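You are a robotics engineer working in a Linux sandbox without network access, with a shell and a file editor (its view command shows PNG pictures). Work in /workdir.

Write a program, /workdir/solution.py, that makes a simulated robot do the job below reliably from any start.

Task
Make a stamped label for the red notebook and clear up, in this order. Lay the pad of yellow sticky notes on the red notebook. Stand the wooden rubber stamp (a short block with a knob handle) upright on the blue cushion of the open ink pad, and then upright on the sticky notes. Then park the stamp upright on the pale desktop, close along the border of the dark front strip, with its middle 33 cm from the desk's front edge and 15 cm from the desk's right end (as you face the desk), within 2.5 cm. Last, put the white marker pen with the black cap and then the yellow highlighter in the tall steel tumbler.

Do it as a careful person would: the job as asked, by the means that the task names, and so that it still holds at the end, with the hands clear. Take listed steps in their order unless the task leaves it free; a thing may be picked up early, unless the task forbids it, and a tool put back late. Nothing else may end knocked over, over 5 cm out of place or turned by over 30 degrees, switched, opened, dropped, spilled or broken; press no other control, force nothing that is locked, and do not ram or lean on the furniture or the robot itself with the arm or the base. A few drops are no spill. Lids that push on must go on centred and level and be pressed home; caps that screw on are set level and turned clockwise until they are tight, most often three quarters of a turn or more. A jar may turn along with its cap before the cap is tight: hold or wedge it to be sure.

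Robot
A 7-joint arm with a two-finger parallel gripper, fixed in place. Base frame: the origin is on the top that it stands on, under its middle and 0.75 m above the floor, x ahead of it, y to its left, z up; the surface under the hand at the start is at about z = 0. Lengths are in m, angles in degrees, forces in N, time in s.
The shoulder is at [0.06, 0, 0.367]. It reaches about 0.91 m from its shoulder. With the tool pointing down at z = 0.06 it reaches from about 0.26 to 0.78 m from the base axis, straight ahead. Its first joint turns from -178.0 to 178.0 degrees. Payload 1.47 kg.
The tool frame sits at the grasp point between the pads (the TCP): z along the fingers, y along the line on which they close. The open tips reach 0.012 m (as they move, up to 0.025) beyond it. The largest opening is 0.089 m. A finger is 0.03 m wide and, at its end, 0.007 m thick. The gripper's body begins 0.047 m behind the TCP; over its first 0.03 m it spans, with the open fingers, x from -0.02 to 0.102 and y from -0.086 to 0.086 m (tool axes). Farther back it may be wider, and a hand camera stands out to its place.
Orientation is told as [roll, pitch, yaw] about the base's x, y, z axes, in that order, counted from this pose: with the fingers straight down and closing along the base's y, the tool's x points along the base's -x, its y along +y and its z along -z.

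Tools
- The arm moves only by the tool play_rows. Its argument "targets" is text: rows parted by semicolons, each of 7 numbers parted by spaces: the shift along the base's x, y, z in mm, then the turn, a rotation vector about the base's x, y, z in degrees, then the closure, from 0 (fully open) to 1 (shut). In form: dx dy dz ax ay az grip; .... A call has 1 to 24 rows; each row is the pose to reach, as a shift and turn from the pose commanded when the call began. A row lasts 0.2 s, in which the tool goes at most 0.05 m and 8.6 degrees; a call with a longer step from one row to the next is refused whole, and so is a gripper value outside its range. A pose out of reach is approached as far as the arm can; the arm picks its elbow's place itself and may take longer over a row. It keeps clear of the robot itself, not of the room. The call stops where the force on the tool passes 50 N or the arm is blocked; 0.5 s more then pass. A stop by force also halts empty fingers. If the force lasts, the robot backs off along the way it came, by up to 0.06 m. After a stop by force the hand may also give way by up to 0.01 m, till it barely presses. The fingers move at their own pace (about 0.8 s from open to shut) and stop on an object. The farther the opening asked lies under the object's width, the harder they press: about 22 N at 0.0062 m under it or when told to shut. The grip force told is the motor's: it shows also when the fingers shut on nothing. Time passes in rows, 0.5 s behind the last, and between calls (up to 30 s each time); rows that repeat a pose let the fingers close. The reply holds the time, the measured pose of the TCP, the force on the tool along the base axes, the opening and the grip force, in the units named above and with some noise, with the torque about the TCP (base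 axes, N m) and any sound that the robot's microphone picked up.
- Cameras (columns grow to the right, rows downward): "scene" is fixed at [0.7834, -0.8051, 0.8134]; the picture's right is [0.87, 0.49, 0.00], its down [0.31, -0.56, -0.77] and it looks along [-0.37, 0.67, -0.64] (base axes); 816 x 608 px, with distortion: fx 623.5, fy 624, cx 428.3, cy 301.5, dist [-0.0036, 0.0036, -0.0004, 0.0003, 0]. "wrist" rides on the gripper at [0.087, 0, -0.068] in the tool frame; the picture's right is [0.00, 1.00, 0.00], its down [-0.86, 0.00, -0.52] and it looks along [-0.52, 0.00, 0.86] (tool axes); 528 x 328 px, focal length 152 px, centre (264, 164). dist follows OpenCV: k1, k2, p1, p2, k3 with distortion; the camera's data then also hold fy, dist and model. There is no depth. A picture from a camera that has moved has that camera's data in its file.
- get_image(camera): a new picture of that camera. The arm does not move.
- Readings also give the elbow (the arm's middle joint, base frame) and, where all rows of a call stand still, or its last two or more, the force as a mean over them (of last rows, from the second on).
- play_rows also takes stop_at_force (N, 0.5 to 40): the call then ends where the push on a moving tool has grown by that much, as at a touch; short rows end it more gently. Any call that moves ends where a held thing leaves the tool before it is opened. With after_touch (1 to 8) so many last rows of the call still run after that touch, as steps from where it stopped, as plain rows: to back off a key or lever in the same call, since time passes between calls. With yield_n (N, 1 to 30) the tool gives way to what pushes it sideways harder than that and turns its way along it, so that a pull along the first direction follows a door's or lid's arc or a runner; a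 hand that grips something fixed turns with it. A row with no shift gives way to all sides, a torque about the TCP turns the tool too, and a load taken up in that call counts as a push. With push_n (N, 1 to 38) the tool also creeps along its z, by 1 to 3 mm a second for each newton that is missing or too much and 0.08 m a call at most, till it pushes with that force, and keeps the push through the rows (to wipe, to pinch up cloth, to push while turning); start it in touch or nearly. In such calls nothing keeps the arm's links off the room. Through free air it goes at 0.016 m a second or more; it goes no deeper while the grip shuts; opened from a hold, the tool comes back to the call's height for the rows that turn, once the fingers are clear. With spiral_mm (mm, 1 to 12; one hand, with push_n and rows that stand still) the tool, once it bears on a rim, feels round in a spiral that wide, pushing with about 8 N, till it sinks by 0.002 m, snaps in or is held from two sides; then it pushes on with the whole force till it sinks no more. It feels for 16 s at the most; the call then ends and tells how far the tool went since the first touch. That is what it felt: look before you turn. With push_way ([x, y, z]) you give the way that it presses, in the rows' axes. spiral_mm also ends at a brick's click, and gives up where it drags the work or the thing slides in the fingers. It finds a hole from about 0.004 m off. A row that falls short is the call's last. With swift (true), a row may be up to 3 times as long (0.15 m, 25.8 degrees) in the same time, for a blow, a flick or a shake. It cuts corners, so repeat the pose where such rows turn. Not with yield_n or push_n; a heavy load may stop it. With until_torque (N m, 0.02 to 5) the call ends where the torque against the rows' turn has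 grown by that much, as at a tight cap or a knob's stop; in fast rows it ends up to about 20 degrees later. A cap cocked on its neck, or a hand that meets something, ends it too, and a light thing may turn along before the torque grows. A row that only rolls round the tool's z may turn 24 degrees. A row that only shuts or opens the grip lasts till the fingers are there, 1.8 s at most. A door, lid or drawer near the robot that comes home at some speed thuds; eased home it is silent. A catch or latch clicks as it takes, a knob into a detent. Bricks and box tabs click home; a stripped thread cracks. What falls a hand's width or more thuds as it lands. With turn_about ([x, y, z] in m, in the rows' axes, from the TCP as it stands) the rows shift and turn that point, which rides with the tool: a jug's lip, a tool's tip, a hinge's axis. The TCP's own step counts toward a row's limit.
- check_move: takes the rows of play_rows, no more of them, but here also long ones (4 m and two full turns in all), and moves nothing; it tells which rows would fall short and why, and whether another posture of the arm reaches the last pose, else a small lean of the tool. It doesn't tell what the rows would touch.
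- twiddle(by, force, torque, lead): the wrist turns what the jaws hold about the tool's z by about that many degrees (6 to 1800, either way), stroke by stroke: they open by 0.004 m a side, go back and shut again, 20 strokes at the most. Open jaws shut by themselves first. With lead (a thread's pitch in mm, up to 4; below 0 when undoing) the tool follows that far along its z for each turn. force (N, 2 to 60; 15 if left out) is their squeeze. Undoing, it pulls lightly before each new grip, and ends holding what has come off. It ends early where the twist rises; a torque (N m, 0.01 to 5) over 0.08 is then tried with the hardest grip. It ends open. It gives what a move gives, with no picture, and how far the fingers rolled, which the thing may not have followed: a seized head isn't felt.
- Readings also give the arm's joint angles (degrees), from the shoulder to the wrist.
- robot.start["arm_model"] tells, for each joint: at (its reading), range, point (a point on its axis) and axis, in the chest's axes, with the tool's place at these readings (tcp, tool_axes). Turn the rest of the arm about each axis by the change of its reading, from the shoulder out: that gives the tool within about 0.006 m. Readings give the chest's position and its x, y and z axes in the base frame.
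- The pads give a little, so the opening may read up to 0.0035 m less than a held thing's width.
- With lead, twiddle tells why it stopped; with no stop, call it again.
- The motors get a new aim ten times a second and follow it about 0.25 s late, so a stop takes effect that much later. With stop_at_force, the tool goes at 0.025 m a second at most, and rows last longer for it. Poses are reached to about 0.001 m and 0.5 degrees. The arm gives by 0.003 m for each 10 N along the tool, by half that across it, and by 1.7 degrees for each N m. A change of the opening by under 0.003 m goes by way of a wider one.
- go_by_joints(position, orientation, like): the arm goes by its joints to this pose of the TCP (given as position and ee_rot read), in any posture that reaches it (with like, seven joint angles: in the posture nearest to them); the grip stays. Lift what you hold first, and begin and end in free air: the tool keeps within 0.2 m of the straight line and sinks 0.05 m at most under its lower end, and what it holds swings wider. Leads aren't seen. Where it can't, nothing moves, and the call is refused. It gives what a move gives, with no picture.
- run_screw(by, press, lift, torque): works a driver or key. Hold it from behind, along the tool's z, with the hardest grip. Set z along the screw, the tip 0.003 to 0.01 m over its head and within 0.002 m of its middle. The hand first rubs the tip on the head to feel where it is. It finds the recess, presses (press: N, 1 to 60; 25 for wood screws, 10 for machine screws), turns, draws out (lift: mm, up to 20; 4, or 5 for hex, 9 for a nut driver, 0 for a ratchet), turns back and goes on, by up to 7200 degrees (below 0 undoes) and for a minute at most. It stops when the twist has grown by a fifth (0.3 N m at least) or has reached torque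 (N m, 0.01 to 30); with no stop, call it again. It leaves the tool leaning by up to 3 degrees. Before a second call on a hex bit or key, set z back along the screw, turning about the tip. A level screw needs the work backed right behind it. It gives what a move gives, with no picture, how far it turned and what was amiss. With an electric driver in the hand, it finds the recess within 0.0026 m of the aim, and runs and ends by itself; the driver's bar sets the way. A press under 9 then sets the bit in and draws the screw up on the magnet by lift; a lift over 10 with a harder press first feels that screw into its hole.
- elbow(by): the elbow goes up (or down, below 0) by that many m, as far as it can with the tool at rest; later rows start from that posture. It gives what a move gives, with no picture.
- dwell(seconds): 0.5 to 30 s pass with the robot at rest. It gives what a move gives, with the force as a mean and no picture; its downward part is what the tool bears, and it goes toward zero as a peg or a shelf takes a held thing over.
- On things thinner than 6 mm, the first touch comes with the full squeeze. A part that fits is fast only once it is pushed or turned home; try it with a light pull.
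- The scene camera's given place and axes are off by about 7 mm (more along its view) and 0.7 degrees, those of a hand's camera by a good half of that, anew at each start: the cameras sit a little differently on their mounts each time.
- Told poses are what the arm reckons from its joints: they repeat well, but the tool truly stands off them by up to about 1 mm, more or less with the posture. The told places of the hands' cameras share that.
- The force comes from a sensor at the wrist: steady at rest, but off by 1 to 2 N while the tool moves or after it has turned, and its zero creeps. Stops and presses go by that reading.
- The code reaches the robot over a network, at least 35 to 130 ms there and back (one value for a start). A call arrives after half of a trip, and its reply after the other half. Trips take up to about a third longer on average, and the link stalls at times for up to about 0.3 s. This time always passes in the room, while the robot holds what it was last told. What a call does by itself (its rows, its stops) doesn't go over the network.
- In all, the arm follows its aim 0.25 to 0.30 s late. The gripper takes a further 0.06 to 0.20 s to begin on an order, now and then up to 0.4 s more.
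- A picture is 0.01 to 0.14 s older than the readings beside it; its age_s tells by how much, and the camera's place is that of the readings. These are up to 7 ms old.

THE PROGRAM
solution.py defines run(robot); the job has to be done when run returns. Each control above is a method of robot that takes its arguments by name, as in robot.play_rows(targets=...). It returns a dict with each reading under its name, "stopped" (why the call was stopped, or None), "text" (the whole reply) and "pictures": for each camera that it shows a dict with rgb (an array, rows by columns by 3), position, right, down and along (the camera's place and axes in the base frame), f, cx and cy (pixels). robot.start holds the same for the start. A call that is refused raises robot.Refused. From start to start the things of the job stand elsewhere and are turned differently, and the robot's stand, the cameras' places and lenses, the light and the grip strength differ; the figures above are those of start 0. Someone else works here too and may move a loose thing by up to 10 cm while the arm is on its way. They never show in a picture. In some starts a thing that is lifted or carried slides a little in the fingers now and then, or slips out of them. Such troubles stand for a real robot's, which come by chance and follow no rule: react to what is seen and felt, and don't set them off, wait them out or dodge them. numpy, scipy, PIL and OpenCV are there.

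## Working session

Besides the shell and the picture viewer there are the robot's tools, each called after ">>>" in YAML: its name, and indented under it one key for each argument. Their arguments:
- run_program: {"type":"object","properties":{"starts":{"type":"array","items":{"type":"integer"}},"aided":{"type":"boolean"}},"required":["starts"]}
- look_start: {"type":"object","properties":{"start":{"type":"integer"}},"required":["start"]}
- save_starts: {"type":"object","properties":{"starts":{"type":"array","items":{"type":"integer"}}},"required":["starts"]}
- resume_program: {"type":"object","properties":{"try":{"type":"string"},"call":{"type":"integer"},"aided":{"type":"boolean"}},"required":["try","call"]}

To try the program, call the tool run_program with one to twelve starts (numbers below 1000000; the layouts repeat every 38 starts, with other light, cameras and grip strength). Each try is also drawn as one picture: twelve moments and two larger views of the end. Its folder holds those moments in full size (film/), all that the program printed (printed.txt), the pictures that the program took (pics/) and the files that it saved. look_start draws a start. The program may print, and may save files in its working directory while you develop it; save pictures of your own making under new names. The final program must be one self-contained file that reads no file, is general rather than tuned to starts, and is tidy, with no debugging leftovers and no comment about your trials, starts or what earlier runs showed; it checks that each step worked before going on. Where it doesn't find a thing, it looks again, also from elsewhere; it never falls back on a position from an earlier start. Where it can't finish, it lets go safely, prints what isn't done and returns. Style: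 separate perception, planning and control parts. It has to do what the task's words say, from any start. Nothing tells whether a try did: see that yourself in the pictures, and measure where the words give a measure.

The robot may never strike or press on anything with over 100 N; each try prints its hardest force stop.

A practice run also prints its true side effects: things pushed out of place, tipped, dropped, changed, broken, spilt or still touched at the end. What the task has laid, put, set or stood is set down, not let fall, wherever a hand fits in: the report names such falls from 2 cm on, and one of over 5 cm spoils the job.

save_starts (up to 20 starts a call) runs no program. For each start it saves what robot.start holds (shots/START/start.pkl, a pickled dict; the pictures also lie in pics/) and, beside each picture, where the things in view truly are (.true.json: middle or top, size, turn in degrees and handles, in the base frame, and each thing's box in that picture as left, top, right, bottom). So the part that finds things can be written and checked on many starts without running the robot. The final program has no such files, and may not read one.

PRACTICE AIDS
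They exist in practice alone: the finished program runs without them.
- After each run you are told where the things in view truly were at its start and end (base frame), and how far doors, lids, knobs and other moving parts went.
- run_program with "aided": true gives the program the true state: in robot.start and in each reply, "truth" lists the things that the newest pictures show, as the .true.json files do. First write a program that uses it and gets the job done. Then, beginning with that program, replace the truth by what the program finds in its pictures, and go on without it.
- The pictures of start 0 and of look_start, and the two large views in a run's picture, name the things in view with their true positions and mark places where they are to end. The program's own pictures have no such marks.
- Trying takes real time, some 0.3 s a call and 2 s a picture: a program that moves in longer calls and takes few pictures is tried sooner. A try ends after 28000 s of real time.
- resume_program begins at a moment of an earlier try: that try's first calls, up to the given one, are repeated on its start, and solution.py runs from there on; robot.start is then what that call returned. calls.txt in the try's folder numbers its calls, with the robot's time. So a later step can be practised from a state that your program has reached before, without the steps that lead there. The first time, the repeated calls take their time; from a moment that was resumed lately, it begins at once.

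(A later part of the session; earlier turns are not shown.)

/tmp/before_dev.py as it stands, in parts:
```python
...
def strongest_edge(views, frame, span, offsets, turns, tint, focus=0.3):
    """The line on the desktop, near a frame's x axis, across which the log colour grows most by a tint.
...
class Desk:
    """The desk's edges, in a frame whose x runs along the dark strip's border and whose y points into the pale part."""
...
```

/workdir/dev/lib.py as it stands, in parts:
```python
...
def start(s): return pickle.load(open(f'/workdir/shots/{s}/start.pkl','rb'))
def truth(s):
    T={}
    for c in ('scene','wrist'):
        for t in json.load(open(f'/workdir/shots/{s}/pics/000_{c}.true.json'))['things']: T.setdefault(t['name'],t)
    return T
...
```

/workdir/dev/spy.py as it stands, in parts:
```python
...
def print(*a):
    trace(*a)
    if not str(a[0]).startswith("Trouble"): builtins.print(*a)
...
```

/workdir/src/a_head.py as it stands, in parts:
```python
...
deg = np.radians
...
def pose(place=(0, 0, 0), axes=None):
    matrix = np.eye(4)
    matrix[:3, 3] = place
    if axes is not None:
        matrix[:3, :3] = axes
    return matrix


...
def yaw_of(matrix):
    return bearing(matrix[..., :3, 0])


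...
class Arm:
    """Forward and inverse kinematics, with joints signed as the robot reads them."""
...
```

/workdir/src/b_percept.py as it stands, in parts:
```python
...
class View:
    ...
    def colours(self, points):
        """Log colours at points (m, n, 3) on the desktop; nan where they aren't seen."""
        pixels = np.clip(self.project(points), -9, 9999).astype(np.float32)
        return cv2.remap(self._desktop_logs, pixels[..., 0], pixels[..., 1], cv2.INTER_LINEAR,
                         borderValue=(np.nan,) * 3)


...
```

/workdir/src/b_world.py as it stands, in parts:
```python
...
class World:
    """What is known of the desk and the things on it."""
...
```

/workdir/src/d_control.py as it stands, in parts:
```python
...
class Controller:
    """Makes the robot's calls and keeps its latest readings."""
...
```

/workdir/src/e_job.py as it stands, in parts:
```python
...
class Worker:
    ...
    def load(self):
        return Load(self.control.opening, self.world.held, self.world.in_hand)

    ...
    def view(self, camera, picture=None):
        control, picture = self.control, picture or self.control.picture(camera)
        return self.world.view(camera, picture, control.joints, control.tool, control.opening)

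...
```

```bash
cd /workdir; cat src/e_job.py
```

```text
# =============================================================================
# The job
# =============================================================================

class Worker:
    """Moves, looks and handles things, checking each of its actions."""

    TRIES = 6
    TOUCH = 3.0
    BOTH = ("wrist", "scene")
    # Azimuth from the desk's long axis, reach, height, tilt and roll of the tool for looking over the desk.
    OVERVIEWS = [(deg(azimuth), reach, height, deg(tilt), deg(roll)) for azimuth, reach, height, tilt, roll in (
        (7, 0.42, 0.30, 15, -50), (-43, 0.42, 0.30, 15, 0), (-10, 0.68, 0.24, 25, 0),
        (-22, 0.66, 0.22, 30, 0), (10, 0.6, 0.22, 20, 0), (0, 0.3, 0.22, -10, 0),
        (-40, 0.26, 0.22, -10, 0), (-80, 0.3, 0.22, 0, 0), (-20, 0.46, 0.22, 10, 0))]
    FIRST_OVERVIEWS = 3

    def __init__(self, robot):
        self.arm = Arm(robot.start)
        self.control = Controller(robot, self.arm)
        self.world = World(self.arm)
        self.planner = TransferPlanner(self.arm, self.world)
        self.first_views = [self.view(camera, picture) for camera, picture in robot.start["pictures"].items()]

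    # Moving

    @property
    def load(self):
        return Load(self.control.opening, self.world.held, self.world.in_hand)

    def check_hold(self):
        name = self.world.held
        if name and self.control.opening < 0.5 * HELD_WIDTH[name]:
            self.world.release(self.control.tool, dropped=True)
            self.control.set_opening(OPEN_WIDTH[name])
            raise Trouble(f"the {name} slipped out of the fingers")

    def expect(self, arrived):
        self.check_hold()
        if not arrived:
            raise Trouble(f"a move ended early ({self.control.readings['stopped'] or 'short of its aim'})")

    def go(self, joints):
        """Goes to a posture if there is a free way to it; tells whether there is."""
        route = self.planner.route(self.control.joints, joints, self.load, self.planner.obstacles())
        for posture in route or ():
            self.expect(self.control.follow(posture))
        return bool(route)

    def go_to_any(self, postures):
        return any(self.go(joints) for joints in postures[:3])

    def withdraw(self):
        """Draws the hand back from whatever it is close to."""
        control, prisms = self.control, self.planner.obstacles()
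        if (self.planner.gaps(control.joints, self.load, prisms) < Planner.TRAVEL_GAPS).any():
            shifts = self.planner.lifts(control.tool) if self.world.held else self.planner.retreats(control.tool)
            way = self.planner.way_out(control.joints, shifts, self.load, prisms)
            if way:
                control.slide(shifted(control.aim, way[0]), touch=4 * self.TOUCH)

    # Looking

    def view(self, camera, picture=None):
        control, picture = self.control, picture or self.control.picture(camera)
        return self.world.view(camera, picture, control.joints, control.tool, control.opening)

    def look(self, *sought, cameras=BOTH):
        """Takes pictures and updates what is known; returns the names of the things seen."""
        return self.world.observe([self.view(camera) for camera in cameras], sought)

    def glance(self, name):
        """Looks for a thing with the wrist camera; returns the view if the thing is seen in it."""
        view = self.view("wrist")
        return view if name in self.world.observe([view], [name]) else None

    def tour(self, overviews, along=None):
        """Visits places for looking over the desk and yields the views from each."""
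        along = yaw_of(self.world.desk.frame) if along is None else along
        for azimuth, *rest in overviews:
            if self.go_to_any(self.planner.overview(along + azimuth, *rest, self.load)):
                yield [self.view(camera) for camera in self.BOTH]

    def survey(self):
        """Finds the desk's edges and all the things."""
        world, views = self.world, self.first_views
        self.control.set_opening(0.01)
        glances = self.tour([(azimuth, 0.4, 0.4, deg(15), 0) for azimuth in deg([0, -50, 50])], along=0)
        for more in itertools.chain([[]], glances):
            views += more
            world.desk = Desk.find(views)
            if world.desk:
                break
        else:
            raise Trouble("can't see the desk's dark strip")
        for more in self.tour(self.OVERVIEWS[:self.FIRST_OVERVIEWS]):
            views += more
        for more in itertools.chain([[]], self.tour(self.OVERVIEWS[self.FIRST_OVERVIEWS:])):
            views += more
            world.survey(views)
            is_measured = world.desk.measure([view for view in views if view.source == "wrist"])
            if is_measured and len(world.places()) == len(SIZE):
                return

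    def look_down_at(self, name, height):
        """Looks at a thing from above, following it if it lies elsewhere; returns the wrist's view if it is seen."""
        for _ in range(3):
            place = self.world.places()[name]
            if not self.go_to_any(self.planner.lookouts(place[:3, 3] + SIZE[name][2] * Z, self.load, height)):
                break
            view = self.glance(name)
            if not view:
                self.look(name, cameras=["scene"])
            elif name == STAMP and self.has_moved(name, place, 0.012, deg(40)):
                self.look(name)
            if not self.has_moved(name, place, 0.012 if name == TUMBLER else 0.04, np.pi):
                return view
        return None

    def look_near(self, name):
        """Looks for a thing around where it was; returns a view of it from above if it is seen."""
        return name in self.world.places() and (self.look_down_at(name, 0.2) or self.look_down_at(name, 0.32))

    def find(self, name):
        """Looks for a thing around where it was, then all over the desk; returns a view of it from above."""
        view = self.look_near(name)
        for views in () if view else self.tour(self.OVERVIEWS):
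            view = self.world.locate(views, name) and self.look_down_at(name, 0.2)
            if view:
                break
        if not view:
            self.world.false_places[name].clear()
            raise Trouble(f"can't find the {name}")
        return view

    def has_moved(self, name, before, distance, angle):
        shift, spin = pose_gap(before, self.world.places()[name])
        return shift > distance or (spin > angle and name != TUMBLER)

    # Handling

    def pull(self, name, station):
        """Draws a thing along with the fingertips on its top, unless it proves to lie elsewhere."""
        control, planned = self.control, self.world.places()[name]
        self.glance(name)
        if not self.has_moved(name, planned, 0.008, np.pi):
            self.expect(control.slide(station.tool @ pose(-0.012 * Z)))
            control.slide(station.tool @ pose(0.003 * Z), step=0.0015, touch=self.TOUCH)
            control.wipe((station.exit - station.tool)[:3, 3], 2 * self.TOUCH)
            self.expect(control.slide(shifted(control.aim, 0.04 * Z)))

    def rake(self, pen, goal):
        """Draws a far thing nearer with the side of a pen, and lays the pen aside."""
        control = self.control
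        self.find(pen)
        self.take(pen, goal)
        station = self.bring(goal)
        stroke = self.planner.stroke(station, self.load, goal)
        self.world.handled.add(goal.base)
        self.expect(control.slide(station.tool, touch=2 * self.TOUCH))
        control.slide(shifted(station.tool, stroke), step=0.004, touch=2 * self.TOUCH)
        for shift in (0.005 * Z - 0.015 * unit(stroke), 0.04 * Z):
            self.expect(control.slide(shifted(control.aim, shift)))
        self.look(goal.base)
        self.put_back()

    def draw_nearer(self, name):
        """Draws a thing into easier reach, with the fingertips or else with a pen."""
        self.control.set_opening(0)
        for station in itertools.islice(self.planner.pulls(name), 3):
            if self.go(station.entry_joints):
                return self.pull(name, station)
        for pen, goal in self.planner.rakes(name):
            return self.rake(pen, goal)
        self.world.forget(name)
        raise Trouble(f"can't reach the {name}")

    def picks(self, name, goal, shunned):
        """Stations for taking a thing, with their costs: first those that suit its goal, then those for a new grip."""
        def is_new(transfer):
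            gaps = [pose_gap(transfer[0].tool, tool) for tool in shunned]
            return all(shift > 0.006 or angle > deg(8) for shift, angle in gaps)

        asides = [] if name == NOTES else self.planner.asides(name, self.world.places()[name])
        for target in [goal] + asides:
            for pick, _, cost in itertools.islice(filter(is_new, self.planner.transfers(name, target)), 8):
                yield pick, cost

    def approach(self, name, goal, shunned):
        """Brings the open hand near a thing; returns the station for taking it, or None if it needs another try."""
        planned = self.world.places()[name]
        for pick, cost in self.picks(name, goal, shunned):
            if name == NOTES and cost > 4 and any(self.planner.pulls(name)):
                break
            self.control.set_opening(pick.entry_opening)
            if self.go(pick.entry_joints):
                if not self.glance(name) or self.has_moved(name, planned, 0.012, deg(10)):
                    self.find(name)
                    if self.has_moved(name, planned, 0.012, deg(10)) or not self.go(pick.entry_joints):
                        return None
                self.world.dropped = None
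                return pick.following(planned, self.world.places()[name], turning=name != STAMP or planned[2, 2] < 0.7)
        self.draw_nearer(name)
        self.find(name)
        return None

    def grasp(self, name, pick):
        """Closes in on a thing and grips it; backs off and tells so if it isn't between the fingers."""
        control, seen = self.control, self.world.places()[name]
        self.expect(control.slide(pick.entry))
        if control.slide(pick.tool, touch=2 * self.TOUCH):
            self.glance(name)
            if not self.has_moved(name, seen, 0.006, deg(10)):
                control.set_opening(0)
                if abs(control.opening - pick.exit_opening) < 0.006:
                    return True
                control.set_opening(pick.entry_opening)
        self.expect(control.slide(pick.entry))
        self.find(name)
        return False

    def lift(self, name, pick):
        """Lifts a gripped thing; sets it back and tells so if the fingers may have caught the ink pad too."""
        control, world, pad = self.control, self.world, self.world.places().get(CUSHION)
        fingers = carried(control.tool, finger_spheres(control.opening))
        is_close = CUSHION in world.beneath(name) and least_gap(fingers, thing_prisms(CUSHION, pad)) < 0.005
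        world.take(name, control.tool, pick.exit_opening)
        self.expect(control.slide(pick.exit))
        seen = self.look(cameras=["wrist"])
        if is_close and (CUSHION not in seen or self.has_moved(CUSHION, pad, 0.015, np.pi)):
            control.slide(pick.tool, touch=self.TOUCH)
            self.let_go((pick.entry - pick.tool)[:3, 3])
            self.find(name)
            return False
        return True

    def take(self, name, goal):
        """Takes a thing in such a way that it can be put at its goal."""
        failed = []
        for _ in range(self.TRIES):
            pick = self.approach(name, goal, failed)
            if pick and self.grasp(name, pick) and self.lift(name, pick):
                return
            failed += [pick.tool] if pick else []
        self.world.forget(name)
        raise Trouble(f"can't get hold of the {name}")

    def bring(self, goal):
        """Carries the held thing to just above its goal and lines it up by sight; returns the station there."""
        control, looked = self.control, False
        for _ in range(self.TRIES):
            for station in itertools.islice(self.planner.puts(self.load, goal, control.joints, steady=looked), 4):
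                distance, angle = pose_gap(control.tool, station.entry)
                if looked and distance < 0.025 and angle < deg(16):
                    self.expect(control.slide(station.entry))
                    return station
                if self.go(station.entry_joints):
                    break
            else:
                raise Trouble(f"can't find a way to put down the {self.world.held}")
            looked, seen = True, self.look(goal.base)
            if self.world.held not in seen:
                control.wait()
                self.check_hold()
                raise Trouble(f"can't see the {self.world.held} in the fingers")
            if goal.base and goal.base not in seen:
                planned = self.world.places()[goal.base]
                self.find(goal.base)
                looked = not self.has_moved(goal.base, planned, 0.008, np.pi) and self.go(station.entry_joints)
        raise Trouble(f"can't line up the {self.world.held}")

    def let_go(self, retreat):
        self.control.set_opening(self.load.loosened().opening)
        self.world.release(self.control.tool)
        self.expect(self.control.slide(shifted(self.control.aim, retreat)))

    def set_down(self, goal):
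        """Lowers the held thing at its goal till it touches, and lets go."""
        control, station = self.control, self.bring(goal)
        early = not control.slide(shifted(station.tool, 0.012 * Z), touch=2 * self.TOUCH)
        if early or control.slide(shifted(station.tool, -0.012 * Z), step=0.0015, touch=self.TOUCH):
            self.expect(control.slide(station.entry))
            raise Trouble(f"the {self.world.held} didn't touch down at the expected height")
        self.check_hold()
        self.let_go((station.exit - station.tool)[:3, 3])

    def can_put(self, goal):
        """Tells whether the held thing is seen to be held in a way that suits its goal."""
        return self.world.held in self.look() and any(self.planner.puts(self.load, goal, self.control.joints))

    def put_back(self):
        """Frees the hand: sets the held thing down on a free part of the desk, or else right below."""
        for goal in self.planner.asides(self.world.held, self.world.taken_from):
            try:
                return self.set_down(goal)
            except Trouble:
                if not self.world.held:
                    return
        self.control.slide(shifted(self.control.aim, -self.control.aim[2, 3] * Z), step=0.004, touch=self.TOUCH)
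        self.let_go(0.06 * Z)


class Job(Worker):
    """The task's steps in their order."""

    ATTEMPTS = 10

    def __init__(self, robot):
        super().__init__(robot)
        self.first_insides = {}
        self.undone = ["the whole job"]

    def place(self, name, goal):
        """Puts a thing on its spot and sees that it is there."""
        if self.world.held != name:
            if goal.base and goal.base not in self.world.places():
                self.find(goal.base)
            self.find(name)
            self.take(name, goal)
        self.set_down(goal)
        if not self.glance(name):
            self.find(name)
        if not goal.holds(self.world.places(), name):
            raise Trouble(f"the {name} ended up off the mark")

    def park(self, name, goal):
        """Puts a thing on its spot; takes it anew to set it straight if the first grip didn't allow that."""
        self.place(name, goal)
        if goal.skew(self.world.places(), name) > deg(25):
            self.place(name, goal)

    def tumbler_has_filled(self, pen):
        """Looks into the tumbler; tells whether its inside has changed since the first look made for a pen."""
        self.control.set_opening(OPEN_WIDTH[pen])
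        view = self.find(TUMBLER)
        inside = self.world.tumbler_inside(view)
        if pen in self.world.handled and self.world.lies_on_rim(view, pen):
            return False
        return inside_change(self.first_insides.setdefault(pen, inside), inside) > 0.0035

    def insert(self, goal):
        """Lowers the held pen into the tumbler and lets go; if it doesn't go in, lifts it again to try another side."""
        control, world, station = self.control, self.world, self.bring(goal)
        at_rim = shifted(station.tool, (goal.depth(station.tool @ world.in_hand) - 0.01) * Z)
        if control.slide(at_rim, step=0.004, touch=self.TOUCH):
            control.slide(station.tool, step=0.004, touch=self.TOUCH)
        self.check_hold()
        self.glance(world.held)
        is_stuck = control.tool[2, 3] > station.tool[2, 3] + 0.025
        if is_stuck or not goal.takes(world.places(), control.tool @ world.in_hand):
            goal.side += deg(110)
            self.expect(control.slide(station.entry))
            return False
        self.let_go((station.exit - station.tool)[:3, 3])
        return True

    def stow(self, name, goal):
        """Puts a pen into the tumbler and sees that it is there; one that has slipped may have fallen in already."""
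        if self.world.held != name:
            if self.tumbler_has_filled(name) and not self.look_near(name):
                self.world.stowed.add(name)
                return
            self.find(name)
            self.take(name, goal)
        if not any(self.insert(goal) for _ in range(4)):
            raise Trouble(f"the {name} met something on its way into the tumbler")
        if not self.tumbler_has_filled(name) and self.look_near(name):
            raise Trouble(f"the {name} isn't in the tumbler")
        self.world.stowed.add(name)

    def attempt(self, action, name, goal):
        """Tries a step several times; tells whether it worked."""
        for tries in range(self.ATTEMPTS):
            try:
                if tries:
                    self.withdraw()
                    if self.world.held and (self.world.held != name or tries % 2 == 0 or not self.can_put(goal)):
                        self.put_back()
                action(name, goal)
                return True
            except (Trouble, self.control.robot.Refused) as trouble:
                print(f"Trouble: {trouble}.")
        return False

    def steps(self):
        """Each step as its words, its action, its thing and its goal."""
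        def top(base):
            return pose(SIZE[base][2] * Z)

        side = self.arm.outward(self.world.places().get(TUMBLER, pose())[:3, 3])
        return [
            ("lay the sticky notes on the notebook", self.place, NOTES,
             Spot(NOTEBOOK, top(NOTEBOOK), slack=0.015, tolerance=0.04, period=np.pi / 2)),
            ("stand the stamp on the ink pad", self.place, STAMP,
             Spot(CUSHION, top(CUSHION), slack=0.005, tolerance=0.015, alignment=1.0)),
            ("stand the stamp on the sticky notes", self.place, STAMP,
             Spot(NOTES, top(NOTES), slack=0.005, tolerance=0.018, period=np.pi / 2)),
            ("park the stamp", self.park, STAMP,
             Spot(None, self.world.desk.parking(), slack=0.006, tolerance=0.012, alignment=2.0)),
            ("put the marker pen in the tumbler", self.stow, MARKER,
             Inside(SIZE[MARKER][0], side, lower_offset=-0.007, upper_offset=0.015)),
            ("put the highlighter in the tumbler", self.stow, HIGHLIGHTER,
             Inside(SIZE[HIGHLIGHTER][0], side + deg(130), lower_offset=0.018, upper_offset=0.017))]

    def work(self):
        """Does the steps in their order, then sees that the sticky notes and the stamp have stayed in place."""
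        self.survey()
        steps = self.steps()
        self.undone = [words for words, *_ in steps]
        for words, action, name, goal in steps:
            if not self.attempt(action, name, goal):
                return
            self.undone.remove(words)
        for words, action, name, goal in (steps[0], steps[3]):
            self.undone.append(words)
            self.find(name)
            if goal.holds(self.world.places(), name) or self.attempt(action, name, goal):
                self.undone.remove(words)

    def finish(self):
        """Leaves the hand empty and clear of the desk."""
        self.withdraw()
        if self.world.held:
            self.put_back()
        if self.world.desk:
            azimuth, *rest = self.OVERVIEWS[1]
            self.go_to_any(self.planner.overview(yaw_of(self.world.desk.frame) + azimuth, *rest, self.load))


def run(robot):
    job = Job(robot)
    for part in (job.work, job.finish):
        try:
            part()
        except (Trouble, robot.Refused) as trouble:
            print(f"Trouble: {trouble}.")
    for words in job.undone:
        print(f"Not done: {words}.")
```

```bash
cd /workdir; cat dev/lib.py; ls shots | sort -n | tr '\n' ' '; ls runs/042_start219 runs/042_start219/pics; cat runs/042_start219/calls.txt | cut -c1-150 | head -40
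```

```text
import pickle, json, time, sys, os
_g = globals()
for _f in ('a_head','b_percept','b_desk','b_world','c_plan','c_transfer','d_control','e_job'):
    _p=f'/workdir/src/{_f}.py'
    if os.path.exists(_p): exec(compile(open(_p).read(), _p, 'exec'), _g)
np.set_printoptions(precision=3, suppress=True, linewidth=200)
def start(s): return pickle.load(open(f'/workdir/shots/{s}/start.pkl','rb'))
def truth(s):
    T={}
    for c in ('scene','wrist'):
        for t in json.load(open(f'/workdir/shots/{s}/pics/000_{c}.true.json'))['things']: T.setdefault(t['name'],t)
    return T
def true_places(T):
    o={}
    for n,t in T.items():
        if n in SIZE:
            c=np.array(t.get('centre') or t['top'])
            z=c[2] if n in PENS else (0 if n==CUSHION else t['foot_top_z'][0])
            o[n]=level_pose(c[0],c[1],z,deg(t['yaw']))
    return o
def world0(S,T):
    arm=Arm(S); W=World(arm); d=W.desk=Desk.__new__(Desk); f=turn(Z,deg(T[STAMP]['yaw'])); d.frame=f@pose(-.077*Y); d.front=-.322
    w=T.get('desk right wing'); d.end=.85+(np.array(w['top'])@f[:3,0] if w else .05)
    W.filter.poses.update(true_places(T)); return arm,W
0 1 2 3 4 5 6 7 8 9 10 11 12 13 14 15 16 17 18 19 20 21 22 23 24 25 26 27 28 29 30 31 32 33 34 35 36 37 38 39 runs/042_start219:
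calls.txt
film
film.png
pics
printed.txt
solution.py

runs/042_start219/pics:
000_scene.json
000_scene.png
000_wrist.json
000_wrist.png
005_wrist.json
005_wrist.png
006_scene.json
006_scene.png
008_wrist.json
008_wrist.png
009_scene.json
009_scene.png
011_wrist.json
011_wrist.png
012_scene.json
012_scene.png
015_wrist.json
015_wrist.png
016_scene.json
016_scene.png
019_wrist.json
019_wrist.png
020_scene.json
020_scene.png
023_wrist.json
023_wrist.png
024_scene.json
024_scene.png
027_wrist.json
027_wrist.png
028_scene.json
028_scene.png
031_wrist.json
031_wrist.png
032_scene.json
032_scene.png
035_wrist.json
035_wrist.png
036_scene.json
036_scene.png
1 1.6 s play_rows
2 4.6 s go_by_joints
3 7.0 s go_by_joints
4 7.1 s get_image
5 7.2 s get_image
6 9.2 s go_by_joints
7 9.3 s get_image
8 9.4 s get_image
9 11.4 s go_by_joints
10 11.5 s get_image
11 11.6 s get_image
12 32.7 s go_by_joints
13 32.8 s get_image
14 32.9 s get_image
15 44.9 s go_by_joints
16 45.0 s get_image
17 45.1 s get_image
18 59.9 s go_by_joints
19 60.0 s get_image
20 60.1 s get_image
21 73.4 s go_by_joints
22 73.5 s get_image
23 73.6 s get_image
24 87.3 s go_by_joints
25 87.4 s get_image
26 87.5 s get_image
27 103.5 s go_by_joints
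28 103.6 s get_image
29 103.7 s get_image
30 119.2 s go_by_joints
```

>>> save_starts:
  starts: [219]

```text
shots/219: start.pkl, pics/000_scene.true.json, pics/000_wrist.true.json
```

```bash
cd /workdir; sed -n 1,140p src/b_percept.py
```

```text
# =============================================================================
# Perception
# =============================================================================

RED, BLUE, YELLOW, WOOD, DARK, LIGHT, EDGE = range(7)
CUE_CHANNEL = np.array([0, 1, 2, 3, 4, 4, 4])
CUE_SIGN = np.array([1, 1, 1, 1, -1, 1, 1], np.float32)
CUE_FLOOR = np.array([0.3, 0.3, 0.3, 0.8, 0.1, 0.1, 0.1], np.float32)
CUE_FULL = np.array([0.45, 0.45, 0.45, 0.45, 0.22, 0.1, 0.15], np.float32)
USUAL_BIAS, HALO_SPREAD = np.array([0.5, 0, 0]), 0.8
FINEST_PIXEL = 0.0005


def cue_maps(rgb):
    """Per pixel: how red, blue, yellow and wood-coloured it is, and how bright (desktop = 1)."""
    soft = cv2.GaussianBlur(rgb, (0, 0), 0.7)
    logs = np.log(soft + 0.06)
    r, y = logs[..., 0] - logs[..., 1], logs[..., 1] - logs[..., 2]
    orange = r - 0.45 * y
    shadow_tint = np.interp(soft.mean(-1), (0.11, 0.2, 0.55), (0, 0.13, 0)).astype(np.float32)
    colours = [(r - 1.2 * np.maximum(y, 0) - 0.1) / 0.35, (-y - 0.5 * r - 0.18) / 0.35,
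               np.min([(y - 0.07) / 0.24, (-orange - 0.05) / 0.12, (r + 0.35) / 0.15], 0),
               np.min([(y - shadow_tint - 0.07) / 0.16, (orange + 0.14) / 0.1, (0.27 - orange) / 0.1], 0)]
    return np.stack([*np.clip(colours, 0, 1), cv2.GaussianBlur(rgb.mean(-1), (0, 0), 0.5)])


def contrast(inner, outer, cues):
    """The step from inside to outside in the direction that a cue expects, and its strength (-1 to 1)."""
    step = np.where(cues == EDGE, np.maximum(outer - inner, 0.6 * (inner - outer)), CUE_SIGN[cues] * (inner - outer))
    return step, np.clip(step / (inner + outer + CUE_FLOOR[cues]) / CUE_FULL[cues], -1, 1)


class Solid:
    """A convex part of a thing, with the cue that tells it from what is around it."""

    def __init__(self, cue, corners):
        self.cue, self.corners = cue, np.asarray(corners, float)
        self.planes = np.unique(ConvexHull(self.corners).equations.round(6), axis=0)

    @np.errstate(divide="ignore", invalid="ignore")
    def entry(self, eye, points, grown):
        """Where sight lines enter it, as a part of the way to their points; inf if they don't."""
        rates = (points - eye) @ self.planes[:, :3].T
        parts = (grown - self.planes[:, 3] - self.planes[:, :3] @ eye) / rates
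        enter, leave = np.where(rates < 0, parts, 0).max(1), np.where(rates > 0, parts, np.inf).min(1)
        return np.where(enter < leave, enter, np.inf)

    def silhouette(self, eye):
        """Starts and ends of the edges that bound it as seen from an eye, clockwise."""
        rays = self.corners - eye
        along = unit(unit(rays).mean(0))
        right = unit(np.cross(along, (0.36, 0.48, 0.8)))
        flat = rays @ np.stack([right, np.cross(along, right)], 1) / (rays @ along)[:, None]
        order = cv2.convexHull(flat.astype(np.float32), returnPoints=False)[:, 0]
        return self.corners[order], self.corners[np.roll(order, -1)]


def slab(cue, xs, ys, zs):
    return Solid(cue, list(itertools.product(xs, ys, zs)))


def turned(cue, profile, lying=False):
    """Solid of revolution from (height, radius) pairs, about z or, lying, about x."""
    corners = np.vstack([radius * heading(deg(np.arange(0, 360, 18))) + height * Z for height, radius in profile])
    return Solid(cue, np.roll(corners, 1, 1) if lying else corners)


PARTS = {
    NOTES: [slab(YELLOW, (-0.038, 0.038), (-0.038, 0.038), (0, 0.010)),
            slab(LIGHT, (-0.038, 0.038), (-0.038, 0.038), (0.0095, 0.010))],
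    NOTEBOOK: [slab(RED, (-0.076, 0.076), (-0.106, 0.106), (0.011, 0.013))],
    CUSHION: [slab(BLUE, (-0.049, 0.049), (-0.030, 0.030), (0.013, 0.014)),
              slab(DARK, (-0.054, 0.054), (-0.036, 0.107), (0, 0.012))],
    STAMP: [turned(WOOD, [(0.046, 0.007), (0.056, 0.0125), (KNOB_HEIGHT, KNOB_RADIUS), (0.073, 0.013), (0.078, 0.009)]),
            turned(WOOD, [(BLOCK_HEIGHT, 0.007), (0.05, 0.007)]),
            slab(WOOD, (-0.030, 0.030), (-0.014, 0.014), (0.004, BLOCK_HEIGHT))],
    MARKER: [turned(DARK, [(0.0195, 0.009), (0.0675, 0.0085)], True),
             turned(LIGHT, [(-0.06, 0.0085), (0.0195, 0.0085)], True),
             turned(DARK, [(-0.0675, 0.0075), (-0.06, 0.008)], True)],
    HIGHLIGHTER: [turned(YELLOW, [(-0.053, 0.0083), (0.055, 0.0085), (0.061, 0.005)], True),
                  turned(LIGHT, [(-0.061, 0.008), (-0.053, 0.0083)], True)],
    TUMBLER: [turned(EDGE, [(0, 0.032), (0.01, 0.0355), (0.16, 0.0365)])],
}
# One side of the stamp's block bears a white label, which may face up when the stamp lies.
LYING_STAMP = PARTS[STAMP][:2] + [Solid(EDGE, PARTS[STAMP][2].corners)]
STAND_PLATE = slab(EDGE, (-0.135, 0.135), (-0.13, 0.225), (0.07, 0.10))


@dataclass
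class Outline:
    """Points on a thing's outline in its own frame, with outward normals, tangents and cues."""
    points: np.ndarray
    normals: np.ndarray
    tangents: np.ndarray
    cues: np.ndarray

    def __getitem__(self, chosen):
        return Outline(self.points[chosen], self.normals[chosen], self.tangents[chosen], self.cues[chosen])


def outline(name, place, eye, count=80):
    """About count points on the outlines of a thing's parts; short sides get more than their share."""
    parts = LYING_STAMP if name == STAMP and place[2, 2] < 0.5 else PARTS[name]
    eye = (eye - place[:3, 3]) @ place[:3, :3]
    edges = [part.silhouette(eye) for part in parts]
    starts, ends = (np.vstack([edge[k] for edge in edges]) for k in (0, 1))
    owners = np.repeat(np.arange(len(edges)), [len(edge[0]) for edge in edges])
    spans = np.cross(unit(ends - eye), unit(starts - eye))
    lengths, normals = np.linalg.norm(spans, axis=1), unit(spans)
    shares = lengths / np.sqrt((normals @ normals.T > 0.8) @ lengths + 1e-9)
    along = np.interp((np.arange(count) + 0.5) / count, np.append(0, np.cumsum(shares)) / shares.sum(),
                      np.arange(len(shares) + 1))
    edge = along.astype(int)
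    points = starts[edge] + (0.06 + 0.88 * (along - edge))[:, None] * (ends - starts)[edge]
    cues = np.array([part.cue for part in parts])[owners[edge]]
    shown = np.ones(count, bool)
    for k, part in enumerate(parts if len(edges) > 1 else ()):
        entry, alike = part.entry(eye, points, -0.0004), (name == STAMP) | (cues == part.cue) & (cues < DARK)
        shown &= (owners[edge] == k) | np.where(alike, np.isinf(entry), entry > 1)
    return Outline(points, normals[edge], unit(ends - starts)[edge], cues)[shown]


class View:
    """A picture with its camera's pose, the tool's pose and the robot's parts that may hide things."""

    def __init__(self, source, picture, pose_filter, tool, spheres):
        self.source, self.filter, self.tool = source, pose_filter, tool
        self.focal = np.array([picture["f"], picture.get("fy", picture["f"])], np.float32)
        self.centre = np.array([picture["cx"], picture["cy"]], np.float32)
        self.rgb = picture["rgb"].astype(np.float32)
        if picture.get("dist") is not None:
            matrix = np.array([[self.focal[0], 0, self.centre[0]], [0, self.focal[1], self.centre[1]], [0, 0, 1]])
            self.rgb = cv2.undistort(self.rgb, matrix, np.array(picture["dist"], float))
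        axes = np.column_stack([picture["right"], picture["down"], picture["along"]])
        self.told = pose(picture["position"], Rotation.from_matrix(axes).as_matrix())
        self.spheres = spheres[np.linalg.norm(spheres[:, :3] - self.eye, axis=1) > spheres[:, 3] + 0.03]
        self.maps = None
```

```bash
cd /workdir; sed -n 140,215p src/b_percept.py; grep -n "def view" -A14 src/b_world.py; grep -n "def survey" -A40 src/b_world.py
```

```text
    @property
    def camera(self):
        return self.told @ self.filter.poses[self.source]

    @property
    def eye(self):
        return self.camera[:3, 3]

    def blur(self, place):
        """By how many pixels a place may show off, as the camera's pose isn't known exactly."""
        doubt = self.filter.spread(self.source)
        return np.hypot(0.7, 0.5 * self.focal[0] * (doubt[0] / np.linalg.norm(place[:3, 3] - self.eye) + doubt[3]))

    def pixels(self, points):
        """Where points in the camera's frame show."""
        depths = np.maximum(points[..., 2], 1e-4)
        return np.stack([points[..., k] / depths * self.focal[k] + self.centre[k] for k in (0, 1)], -1)

    def frames(self, pixels):
        return ((pixels > 2) & (pixels < np.array(self.rgb.shape[1::-1]) - 3)).all(-1)

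    def project(self, points):
        return self.pixels((points - self.eye) @ self.camera[:3, :3])

    def sample(self, pixels, channels):
        """Values at pixels (m, n, 2), each of the n columns from its own channel."""
        height, width = self.maps.shape[1:]
        columns = np.clip(pixels[..., 0], 0, width - 1).astype(np.float32)
        rows = (np.clip(pixels[..., 1], 0, height - 1) + channels * height).astype(np.float32)
        return cv2.remap(self.maps.reshape(-1, width), columns, rows, cv2.INTER_LINEAR)

    def shows(self, points, others=()):
        """Which points (n, 3) are in the picture and not behind the robot or other things."""
        shown = self.frames(self.project(points))
        rays, centres = points - self.eye, self.spheres[:, :3] - self.eye
        lengths = np.linalg.norm(rays, axis=1)[:, None]
        along = rays @ centres.T / lengths
        nearest = np.clip(along, 0, lengths + 0.003)
        misses = dot(centres, centres) - 2 * nearest * along + nearest ** 2
        shown &= (misses > (self.spheres[:, 3] + 0.002 + 1.5 * nearest / self.focal[0]) ** 2).all(1)
        shown &= STAND_PLATE.entry(self.eye, points, 0.003) > 1
        for name, place in others:
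            inverse = np.linalg.inv(place)
            eye, local = apply(inverse, self.eye[None])[0], apply(inverse, points)
            for part in PARTS[name]:
                shown &= part.entry(eye, local, 0.002) > 1 - 0.008 / lengths[:, 0]
        return shown

    @cached_property
    def desktop_shown(self):
        """Per pixel: 0 where the robot hides the desktop's plane, else 1."""
        height, width = self.rgb.shape[:2]
        pixels = np.dstack(np.meshgrid(np.arange(3, width, 6), np.arange(3, height, 6)))
        rays = np.dstack([(pixels - self.centre) / self.focal, np.ones(pixels.shape[:2])]) @ self.camera[:3, :3].T
        points = self.eye + rays * self.eye[2] / np.maximum(-rays[..., 2:], 0.1)
        shown = ndimage.binary_erosion(self.shows(points.reshape(-1, 3)).reshape(pixels.shape[:2]))
        return cv2.resize(shown.astype(np.uint8), (width, height), interpolation=cv2.INTER_NEAREST)

    @cached_property
    def _desktop_logs(self):
        return np.where(self.desktop_shown[..., None], np.log(self.rgb + 6), np.float32(np.nan))

    def colours(self, points):
        """Log colours at points (m, n, 3) on the desktop; nan where they aren't seen."""
        pixels = np.clip(self.project(points), -9, 9999).astype(np.float32)
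        return cv2.remap(self._desktop_logs, pixels[..., 0], pixels[..., 1], cv2.INTER_LINEAR,
                         borderValue=(np.nan,) * 3)


def nudged(place, change, pivot):
    """A pose after a small shift and a turn about a pivot, both in the parent's axes."""
    spin = cv2.Rodrigues(np.asarray(change[3:], float))[0]
    return pose(pivot + change[:3] + spin @ (place[:3, 3] - pivot), spin @ place[:3, :3])


146:    def view(self, source, picture, joints, tool, opening):
147-        frames = self.arm.frames(joints)
148-        spheres = [carried(frame, link) for frame, link in zip(frames, LINK_SPHERES)]
149-        view = View(source, picture, self.filter, tool, np.vstack(spheres + [carried(tool, hand_spheres(opening))]))
150-        if source in self.pale:
151-            view.maps = cue_maps(view.rgb / self.pale[source])
152-        return view
153-
154-    def _known(self):
155-        return [name for name in self.ORDER if name in self.filter.poses and name not in self.stowed]
156-
157-    def _bases(self, name):
158-        """The flat things on which a thing may lie."""
159-        return [base for base in (NOTEBOOK, CUSHION, NOTES)
160-                if name in HELD_WIDTH and base != name and base in self.places()]
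300:    def survey(self, views):
301-        """Finds the things that aren't known yet, and the cameras' offsets, in views of the whole desk."""
302-        for source in self.filter.MOUNT_SPREADS:
303-            self.pale[source] = self.desk.pale([view for view in views if view.source == source])
304-        for view in views:
305-            view.maps = cue_maps(view.rgb / self.pale[view.source])
306-        matches = []
307-        for name in self.ORDER:
308-            if name in self.filter.poses or self.locate(views, name):
309-                matches += [self._search([view], name, self.filter.poses[name]) for view in views]
310-                self._calibrate(matches)
311-        self._calibrate([self._fit([view], name, self.filter.poses[name]) for view in views for name in self._known()])
312-
313-    def locate(self, views, name):
314-        """Looks for a thing all over the desk; tells whether it was found."""
315-        match = self._search(views, name)
316-        is_found = self._appeal(match) > max(0.15, 0.2 * match.worth * (name in PENS and name in self.handled))
317-        if is_found:
318-            self._adopt(views, name, match.place)
319-        return is_found
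320-
321-    def forget(self, name):
322-        """Drops a pose that may be an illusion; searches pass over it until the false places are cleared."""
323-        self.false_places[name].append(self.filter.poses.pop(name))
324-
325-    def observe(self, views, sought=()):
326-        """Takes in views made at one pose of the arm; returns the names of the things seen in them."""
327-        for name in self._known():
328-            self.filter.loosen(name, 0.15 * (GRIPPED if name == self.held else RELEASED))
329-        return {name for name in self._known() if self._follow(views, name, name in sought or name == self.held)}
330-
331-    def take(self, name, tool, width):
332-        """The fingers have closed on a thing."""
333-        in_hand, contact = gripped(name, self.filter.poses[name], tool, width)
334-        self.filter.held, self.filter.contact = name, contact
335-        self.taking_tool, self.taken_from = tool, tool @ in_hand
336-        self.filter.restart(name, in_hand, GRIPPED)
337-        self.handled.add(name)
338-        self.false_places[name].clear()
339-
340-    def release(self, tool, dropped=False):
```

View /workdir/runs/042_start219/pics/000_scene.png

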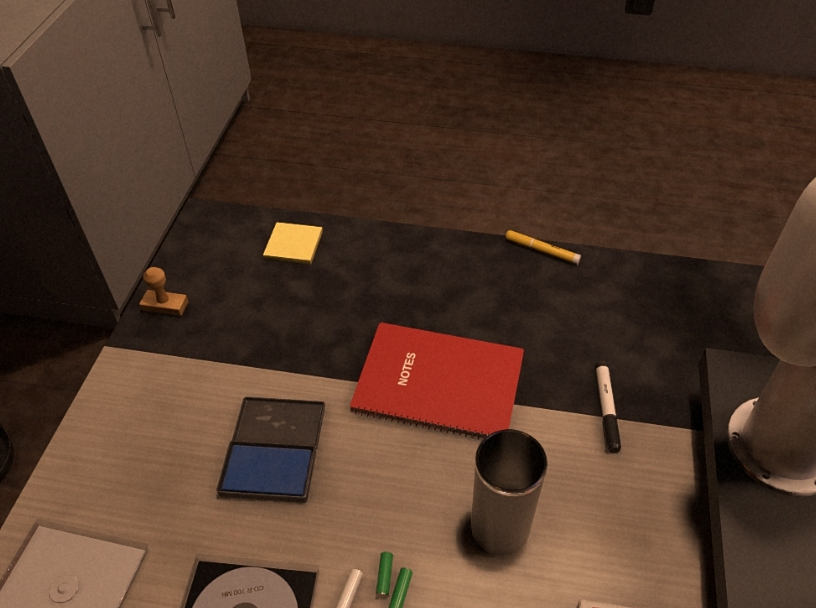

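>>> save_starts:
  starts: [206,207,208,209,210,211,212,213,214,215,216,217,218,220,221,222,223,224,225,205]

```text
shots/206: start.pkl, pics/000_scene.true.json, pics/000_wrist.true.json
shots/207: start.pkl, pics/000_scene.true.json, pics/000_wrist.true.json
shots/208: start.pkl, pics/000_scene.true.json, pics/000_wrist.true.json
shots/209: start.pkl, pics/000_scene.true.json, pics/000_wrist.true.json
shots/210: start.pkl, pics/000_scene.true.json, pics/000_wrist.true.json
shots/211: start.pkl, pics/000_scene.true.json, pics/000_wrist.true.json
shots/212: start.pkl, pics/000_scene.true.json, pics/000_wrist.true.json
shots/213: start.pkl, pics/000_scene.true.json, pics/000_wrist.true.json
shots/214: start.pkl, pics/000_scene.true.json, pics/000_wrist.true.json
shots/215: start.pkl, pics/000_scene.true.json, pics/000_wrist.true.json
shots/216: start.pkl, pics/000_scene.true.json, pics/000_wrist.true.json
shots/217: start.pkl, pics/000_scene.true.json, pics/000_wrist.true.json
shots/218: start.pkl, pics/000_scene.true.json, pics/000_wrist.true.json
shots/220: start.pkl, pics/000_scene.true.json, pics/000_wrist.true.json
shots/221: start.pkl, pics/000_scene.true.json, pics/000_wrist.true.json
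shots/222: start.pkl, pics/000_scene.true.json, pics/000_wrist.true.json
shots/223: start.pkl, pics/000_scene.true.json, pics/000_wrist.true.json
shots/224: start.pkl, pics/000_scene.true.json, pics/000_wrist.true.json
shots/225: start.pkl, pics/000_scene.true.json, pics/000_wrist.true.json
shots/205: start.pkl, pics/000_scene.true.json, pics/000_wrist.true.json
```

>>> save_starts:
  starts: [185,186,187,188,189,190,191,192,193,194,195,196,197,198,199,200,201,202,203,204]

```text
shots/185: start.pkl, pics/000_scene.true.json, pics/000_wrist.true.json
shots/186: start.pkl, pics/000_scene.true.json, pics/000_wrist.true.json
shots/187: start.pkl, pics/000_scene.true.json, pics/000_wrist.true.json
shots/188: start.pkl, pics/000_scene.true.json, pics/000_wrist.true.json
shots/189: start.pkl, pics/000_scene.true.json, pics/000_wrist.true.json
shots/190: start.pkl, pics/000_scene.true.json, pics/000_wrist.true.json
shots/191: start.pkl, pics/000_scene.true.json, pics/000_wrist.true.json
shots/192: start.pkl, pics/000_scene.true.json, pics/000_wrist.true.json
shots/193: start.pkl, pics/000_scene.true.json, pics/000_wrist.true.json
shots/194: start.pkl, pics/000_scene.true.json, pics/000_wrist.true.json
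shots/195: start.pkl, pics/000_scene.true.json, pics/000_wrist.true.json
shots/196: start.pkl, pics/000_scene.true.json, pics/000_wrist.true.json
shots/197: start.pkl, pics/000_scene.true.json, pics/000_wrist.true.json
shots/198: start.pkl, pics/000_scene.true.json, pics/000_wrist.true.json
shots/199: start.pkl, pics/000_scene.true.json, pics/000_wrist.true.json
shots/200: start.pkl, pics/000_scene.true.json, pics/000_wrist.true.json
shots/201: start.pkl, pics/000_scene.true.json, pics/000_wrist.true.json
shots/202: start.pkl, pics/000_scene.true.json, pics/000_wrist.true.json
shots/203: start.pkl, pics/000_scene.true.json, pics/000_wrist.true.json
shots/204: start.pkl, pics/000_scene.true.json, pics/000_wrist.true.json
```

>>> save_starts:
  starts: [165,166,167,168,169,170,171,172,173,174,175,176,177,178,179,180,181,182,183,184]

```text
shots/165: start.pkl, pics/000_scene.true.json, pics/000_wrist.true.json
shots/166: start.pkl, pics/000_scene.true.json, pics/000_wrist.true.json
shots/167: start.pkl, pics/000_scene.true.json, pics/000_wrist.true.json
shots/168: start.pkl, pics/000_scene.true.json, pics/000_wrist.true.json
shots/169: start.pkl, pics/000_scene.true.json, pics/000_wrist.true.json
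shots/170: start.pkl, pics/000_scene.true.json, pics/000_wrist.true.json
shots/171: start.pkl, pics/000_scene.true.json, pics/000_wrist.true.json
shots/172: start.pkl, pics/000_scene.true.json, pics/000_wrist.true.json
shots/173: start.pkl, pics/000_scene.true.json, pics/000_wrist.true.json
shots/174: start.pkl, pics/000_scene.true.json, pics/000_wrist.true.json
shots/175: start.pkl, pics/000_scene.true.json, pics/000_wrist.true.json
shots/176: start.pkl, pics/000_scene.true.json, pics/000_wrist.true.json
shots/177: start.pkl, pics/000_scene.true.json, pics/000_wrist.true.json
shots/178: start.pkl, pics/000_scene.true.json, pics/000_wrist.true.json
shots/179: start.pkl, pics/000_scene.true.json, pics/000_wrist.true.json
shots/180: start.pkl, pics/000_scene.true.json, pics/000_wrist.true.json
shots/181: start.pkl, pics/000_scene.true.json, pics/000_wrist.true.json
shots/182: start.pkl, pics/000_scene.true.json, pics/000_wrist.true.json
shots/183: start.pkl, pics/000_scene.true.json, pics/000_wrist.true.json
shots/184: start.pkl, pics/000_scene.true.json, pics/000_wrist.true.json
```

>>> save_starts:
  starts: [145,146,147,148,149,150,151,152,153,154,155,156,157,158,159,160,161,162,163,164]

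```text
shots/145: start.pkl, pics/000_scene.true.json, pics/000_wrist.true.json
shots/146: start.pkl, pics/000_scene.true.json, pics/000_wrist.true.json
shots/147: start.pkl, pics/000_scene.true.json, pics/000_wrist.true.json
shots/148: start.pkl, pics/000_scene.true.json, pics/000_wrist.true.json
shots/149: start.pkl, pics/000_scene.true.json, pics/000_wrist.true.json
shots/150: start.pkl, pics/000_scene.true.json, pics/000_wrist.true.json
shots/151: start.pkl, pics/000_scene.true.json, pics/000_wrist.true.json
shots/152: start.pkl, pics/000_scene.true.json, pics/000_wrist.true.json
shots/153: start.pkl, pics/000_scene.true.json, pics/000_wrist.true.json
shots/154: start.pkl, pics/000_scene.true.json, pics/000_wrist.true.json
shots/155: start.pkl, pics/000_scene.true.json, pics/000_wrist.true.json
shots/156: start.pkl, pics/000_scene.true.json, pics/000_wrist.true.json
shots/157: start.pkl, pics/000_scene.true.json, pics/000_wrist.true.json
shots/158: start.pkl, pics/000_scene.true.json, pics/000_wrist.true.json
shots/159: start.pkl, pics/000_scene.true.json, pics/000_wrist.true.json
shots/160: start.pkl, pics/000_scene.true.json, pics/000_wrist.true.json
shots/161: start.pkl, pics/000_scene.true.json, pics/000_wrist.true.json
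shots/162: start.pkl, pics/000_scene.true.json, pics/000_wrist.true.json
shots/163: start.pkl, pics/000_scene.true.json, pics/000_wrist.true.json
shots/164: start.pkl, pics/000_scene.true.json, pics/000_wrist.true.json
```

```bash
cd /workdir/dev; export OMP_NUM_THREADS=1 OPENBLAS_NUM_THREADS=1; cat > df.py <<'E'
from lib import *
def first_views(s):
    S=start(s); arm=Arm(S); W=World(arm)
    class R: start=S
    c=Controller(R,arm)
    return [W.view(k,p,c.joints,c.tool,c.opening) for k,p in S['pictures'].items()]
def true_heading(s):
    T=truth(s); 
    for n in T:
        if n.startswith('desk') and 'yaw' in T[n]: return T[n]['yaw']
if __name__=='__main__':
  for s in map(int,sys.argv[1:]):
    V=first_views(s)
    t=time.time()
    frame, growth = strongest_edge(V, pose(), (0.15, 0.85), np.arange(-0.32, 0.32, 0.01), deg(np.arange(-180, 180, 2)), Desk.BRIGHTER, 3)
    print(s, round(np.degrees(yaw_of(frame))), frame[:2,3], round(growth,2), round(time.time()-t,2), [(n,t.get('yaw')) for n,t in truth(s).items() if 'desk' in n])
E
python3 df.py 219 29 181 143 2>&1 | tail -8; python3 -c "
import json
d=json.load(open('/workdir/shots/219/pics/000_scene.true.json'))
for t in d['things']: print({k:v for k,v in t.items() if k in('name','centre','top','yaw','size')})"
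```

```text
  File "/workdir/dev/df.py", line 13, in <module>
    V=first_views(s)
  File "/workdir/dev/df.py", line 3, in first_views
    S=start(s); arm=Arm(S); W=World(arm)
  File "/workdir/dev/lib.py", line 7, in start
    def start(s): return pickle.load(open(f'/workdir/shots/{s}/start.pkl','rb'))
                                     ~~~~^^^^^^^^^^^^^^^^^^^^^^^^^^^^^^^^^^^^^^
FileNotFoundError: [Errno 2] No such file or directory: '/workdir/shots/143/start.pkl'
{'name': 'sticky notes', 'centre': [0.741, -0.318, 0.005], 'size': [0.076, 0.076, 0.01], 'yaw': 91.0}
{'name': 'notebook', 'centre': [0.47, -0.091, 0.007], 'size': [0.155, 0.21, 0.013], 'yaw': -94.0}
{'name': 'rubber stamp', 'centre': [0.891, -0.158, 0.039], 'size': [0.062, 0.03, 0.078], 'yaw': 0.0}
{'name': 'ink pad', 'top': [0.657, 0.082, 0.014], 'size': [0.096, 0.058], 'yaw': -174.0}
{'name': 'marker pen', 'centre': [0.244, -0.087, 0.009], 'size': [0.135, 0.02, 0.018], 'yaw': 98.0}
{'name': 'steel tumbler', 'centre': [0.365, 0.104, 0.08], 'size': [0.074, 0.072, 0.16], 'yaw': 150.0}
{'name': 'highlighter', 'centre': [0.349, -0.373, 0.009], 'size': [0.122, 0.017, 0.017], 'yaw': -18.0}
```

```bash
cd /workdir/dev; export OMP_NUM_THREADS=1 OPENBLAS_NUM_THREADS=1; python3 df.py 219 29 181 2>&1 | tail -8; cat > /tmp/ortho.py <<'E'
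from df import *
s=int(sys.argv[1]); V=first_views(s)
g=np.dstack([*np.meshgrid(np.arange(-1,1,.004),np.arange(1,-1,-.004)),np.zeros((500,500))])
ims=[np.nan_to_num(np.exp(v.colours(g))-6).clip(0,255).astype(np.uint8) for v in V]
cv2.imwrite('/tmp/ex.jpg',np.hstack(ims)[...,::-1])
E
PYTHONPATH=. python3 /tmp/ortho.py 219
```

```text
219 74 [ 0.288 -0.083] 0.73 0.29 []
29 0 [ 0.   -0.09] 0.52 0.27 [('desk right wing', 0.0)]
181 0 [ 0.   -0.07] 0.64 0.27 []Traceback (most recent call last):
  File "/tmp/ortho.py", line 1, in <module>
    from df import *
  File "/tmp/df.py", line 2, in <module>
    from sv2 import *
  File "/workdir/dev/sv2.py", line 2, in <module>
    from sv import *
  File "/workdir/dev/sv.py", line 2, in <module>
    from st import *
  File "/workdir/dev/st.py", line 1, in <module>
    from ds import *
  File "/workdir/dev/ds.py", line 1, in <module>
    from lib import *
  File "/workdir/dev/lib.py", line 5, in <module>
    if os.path.exists(_p): exec(compile(open(_p).read(), _p, 'exec'), _g)
                           ~~~~^^^^^^^^^^^^^^^^^^^^^^^^^^^^^^^^^^^^^^^^^^
  File "/workdir/src/a_head.py", line 12, in <module>
    import cv2
ModuleNotFoundError: No module named 'cv2'
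```

```bash
cd /workdir/dev; export OMP_NUM_THREADS=1 OPENBLAS_NUM_THREADS=1; mv /tmp/ortho.py ortho.py; python3 ortho.py 219; echo $PYTHONPATH
```

```text
(no output)
```

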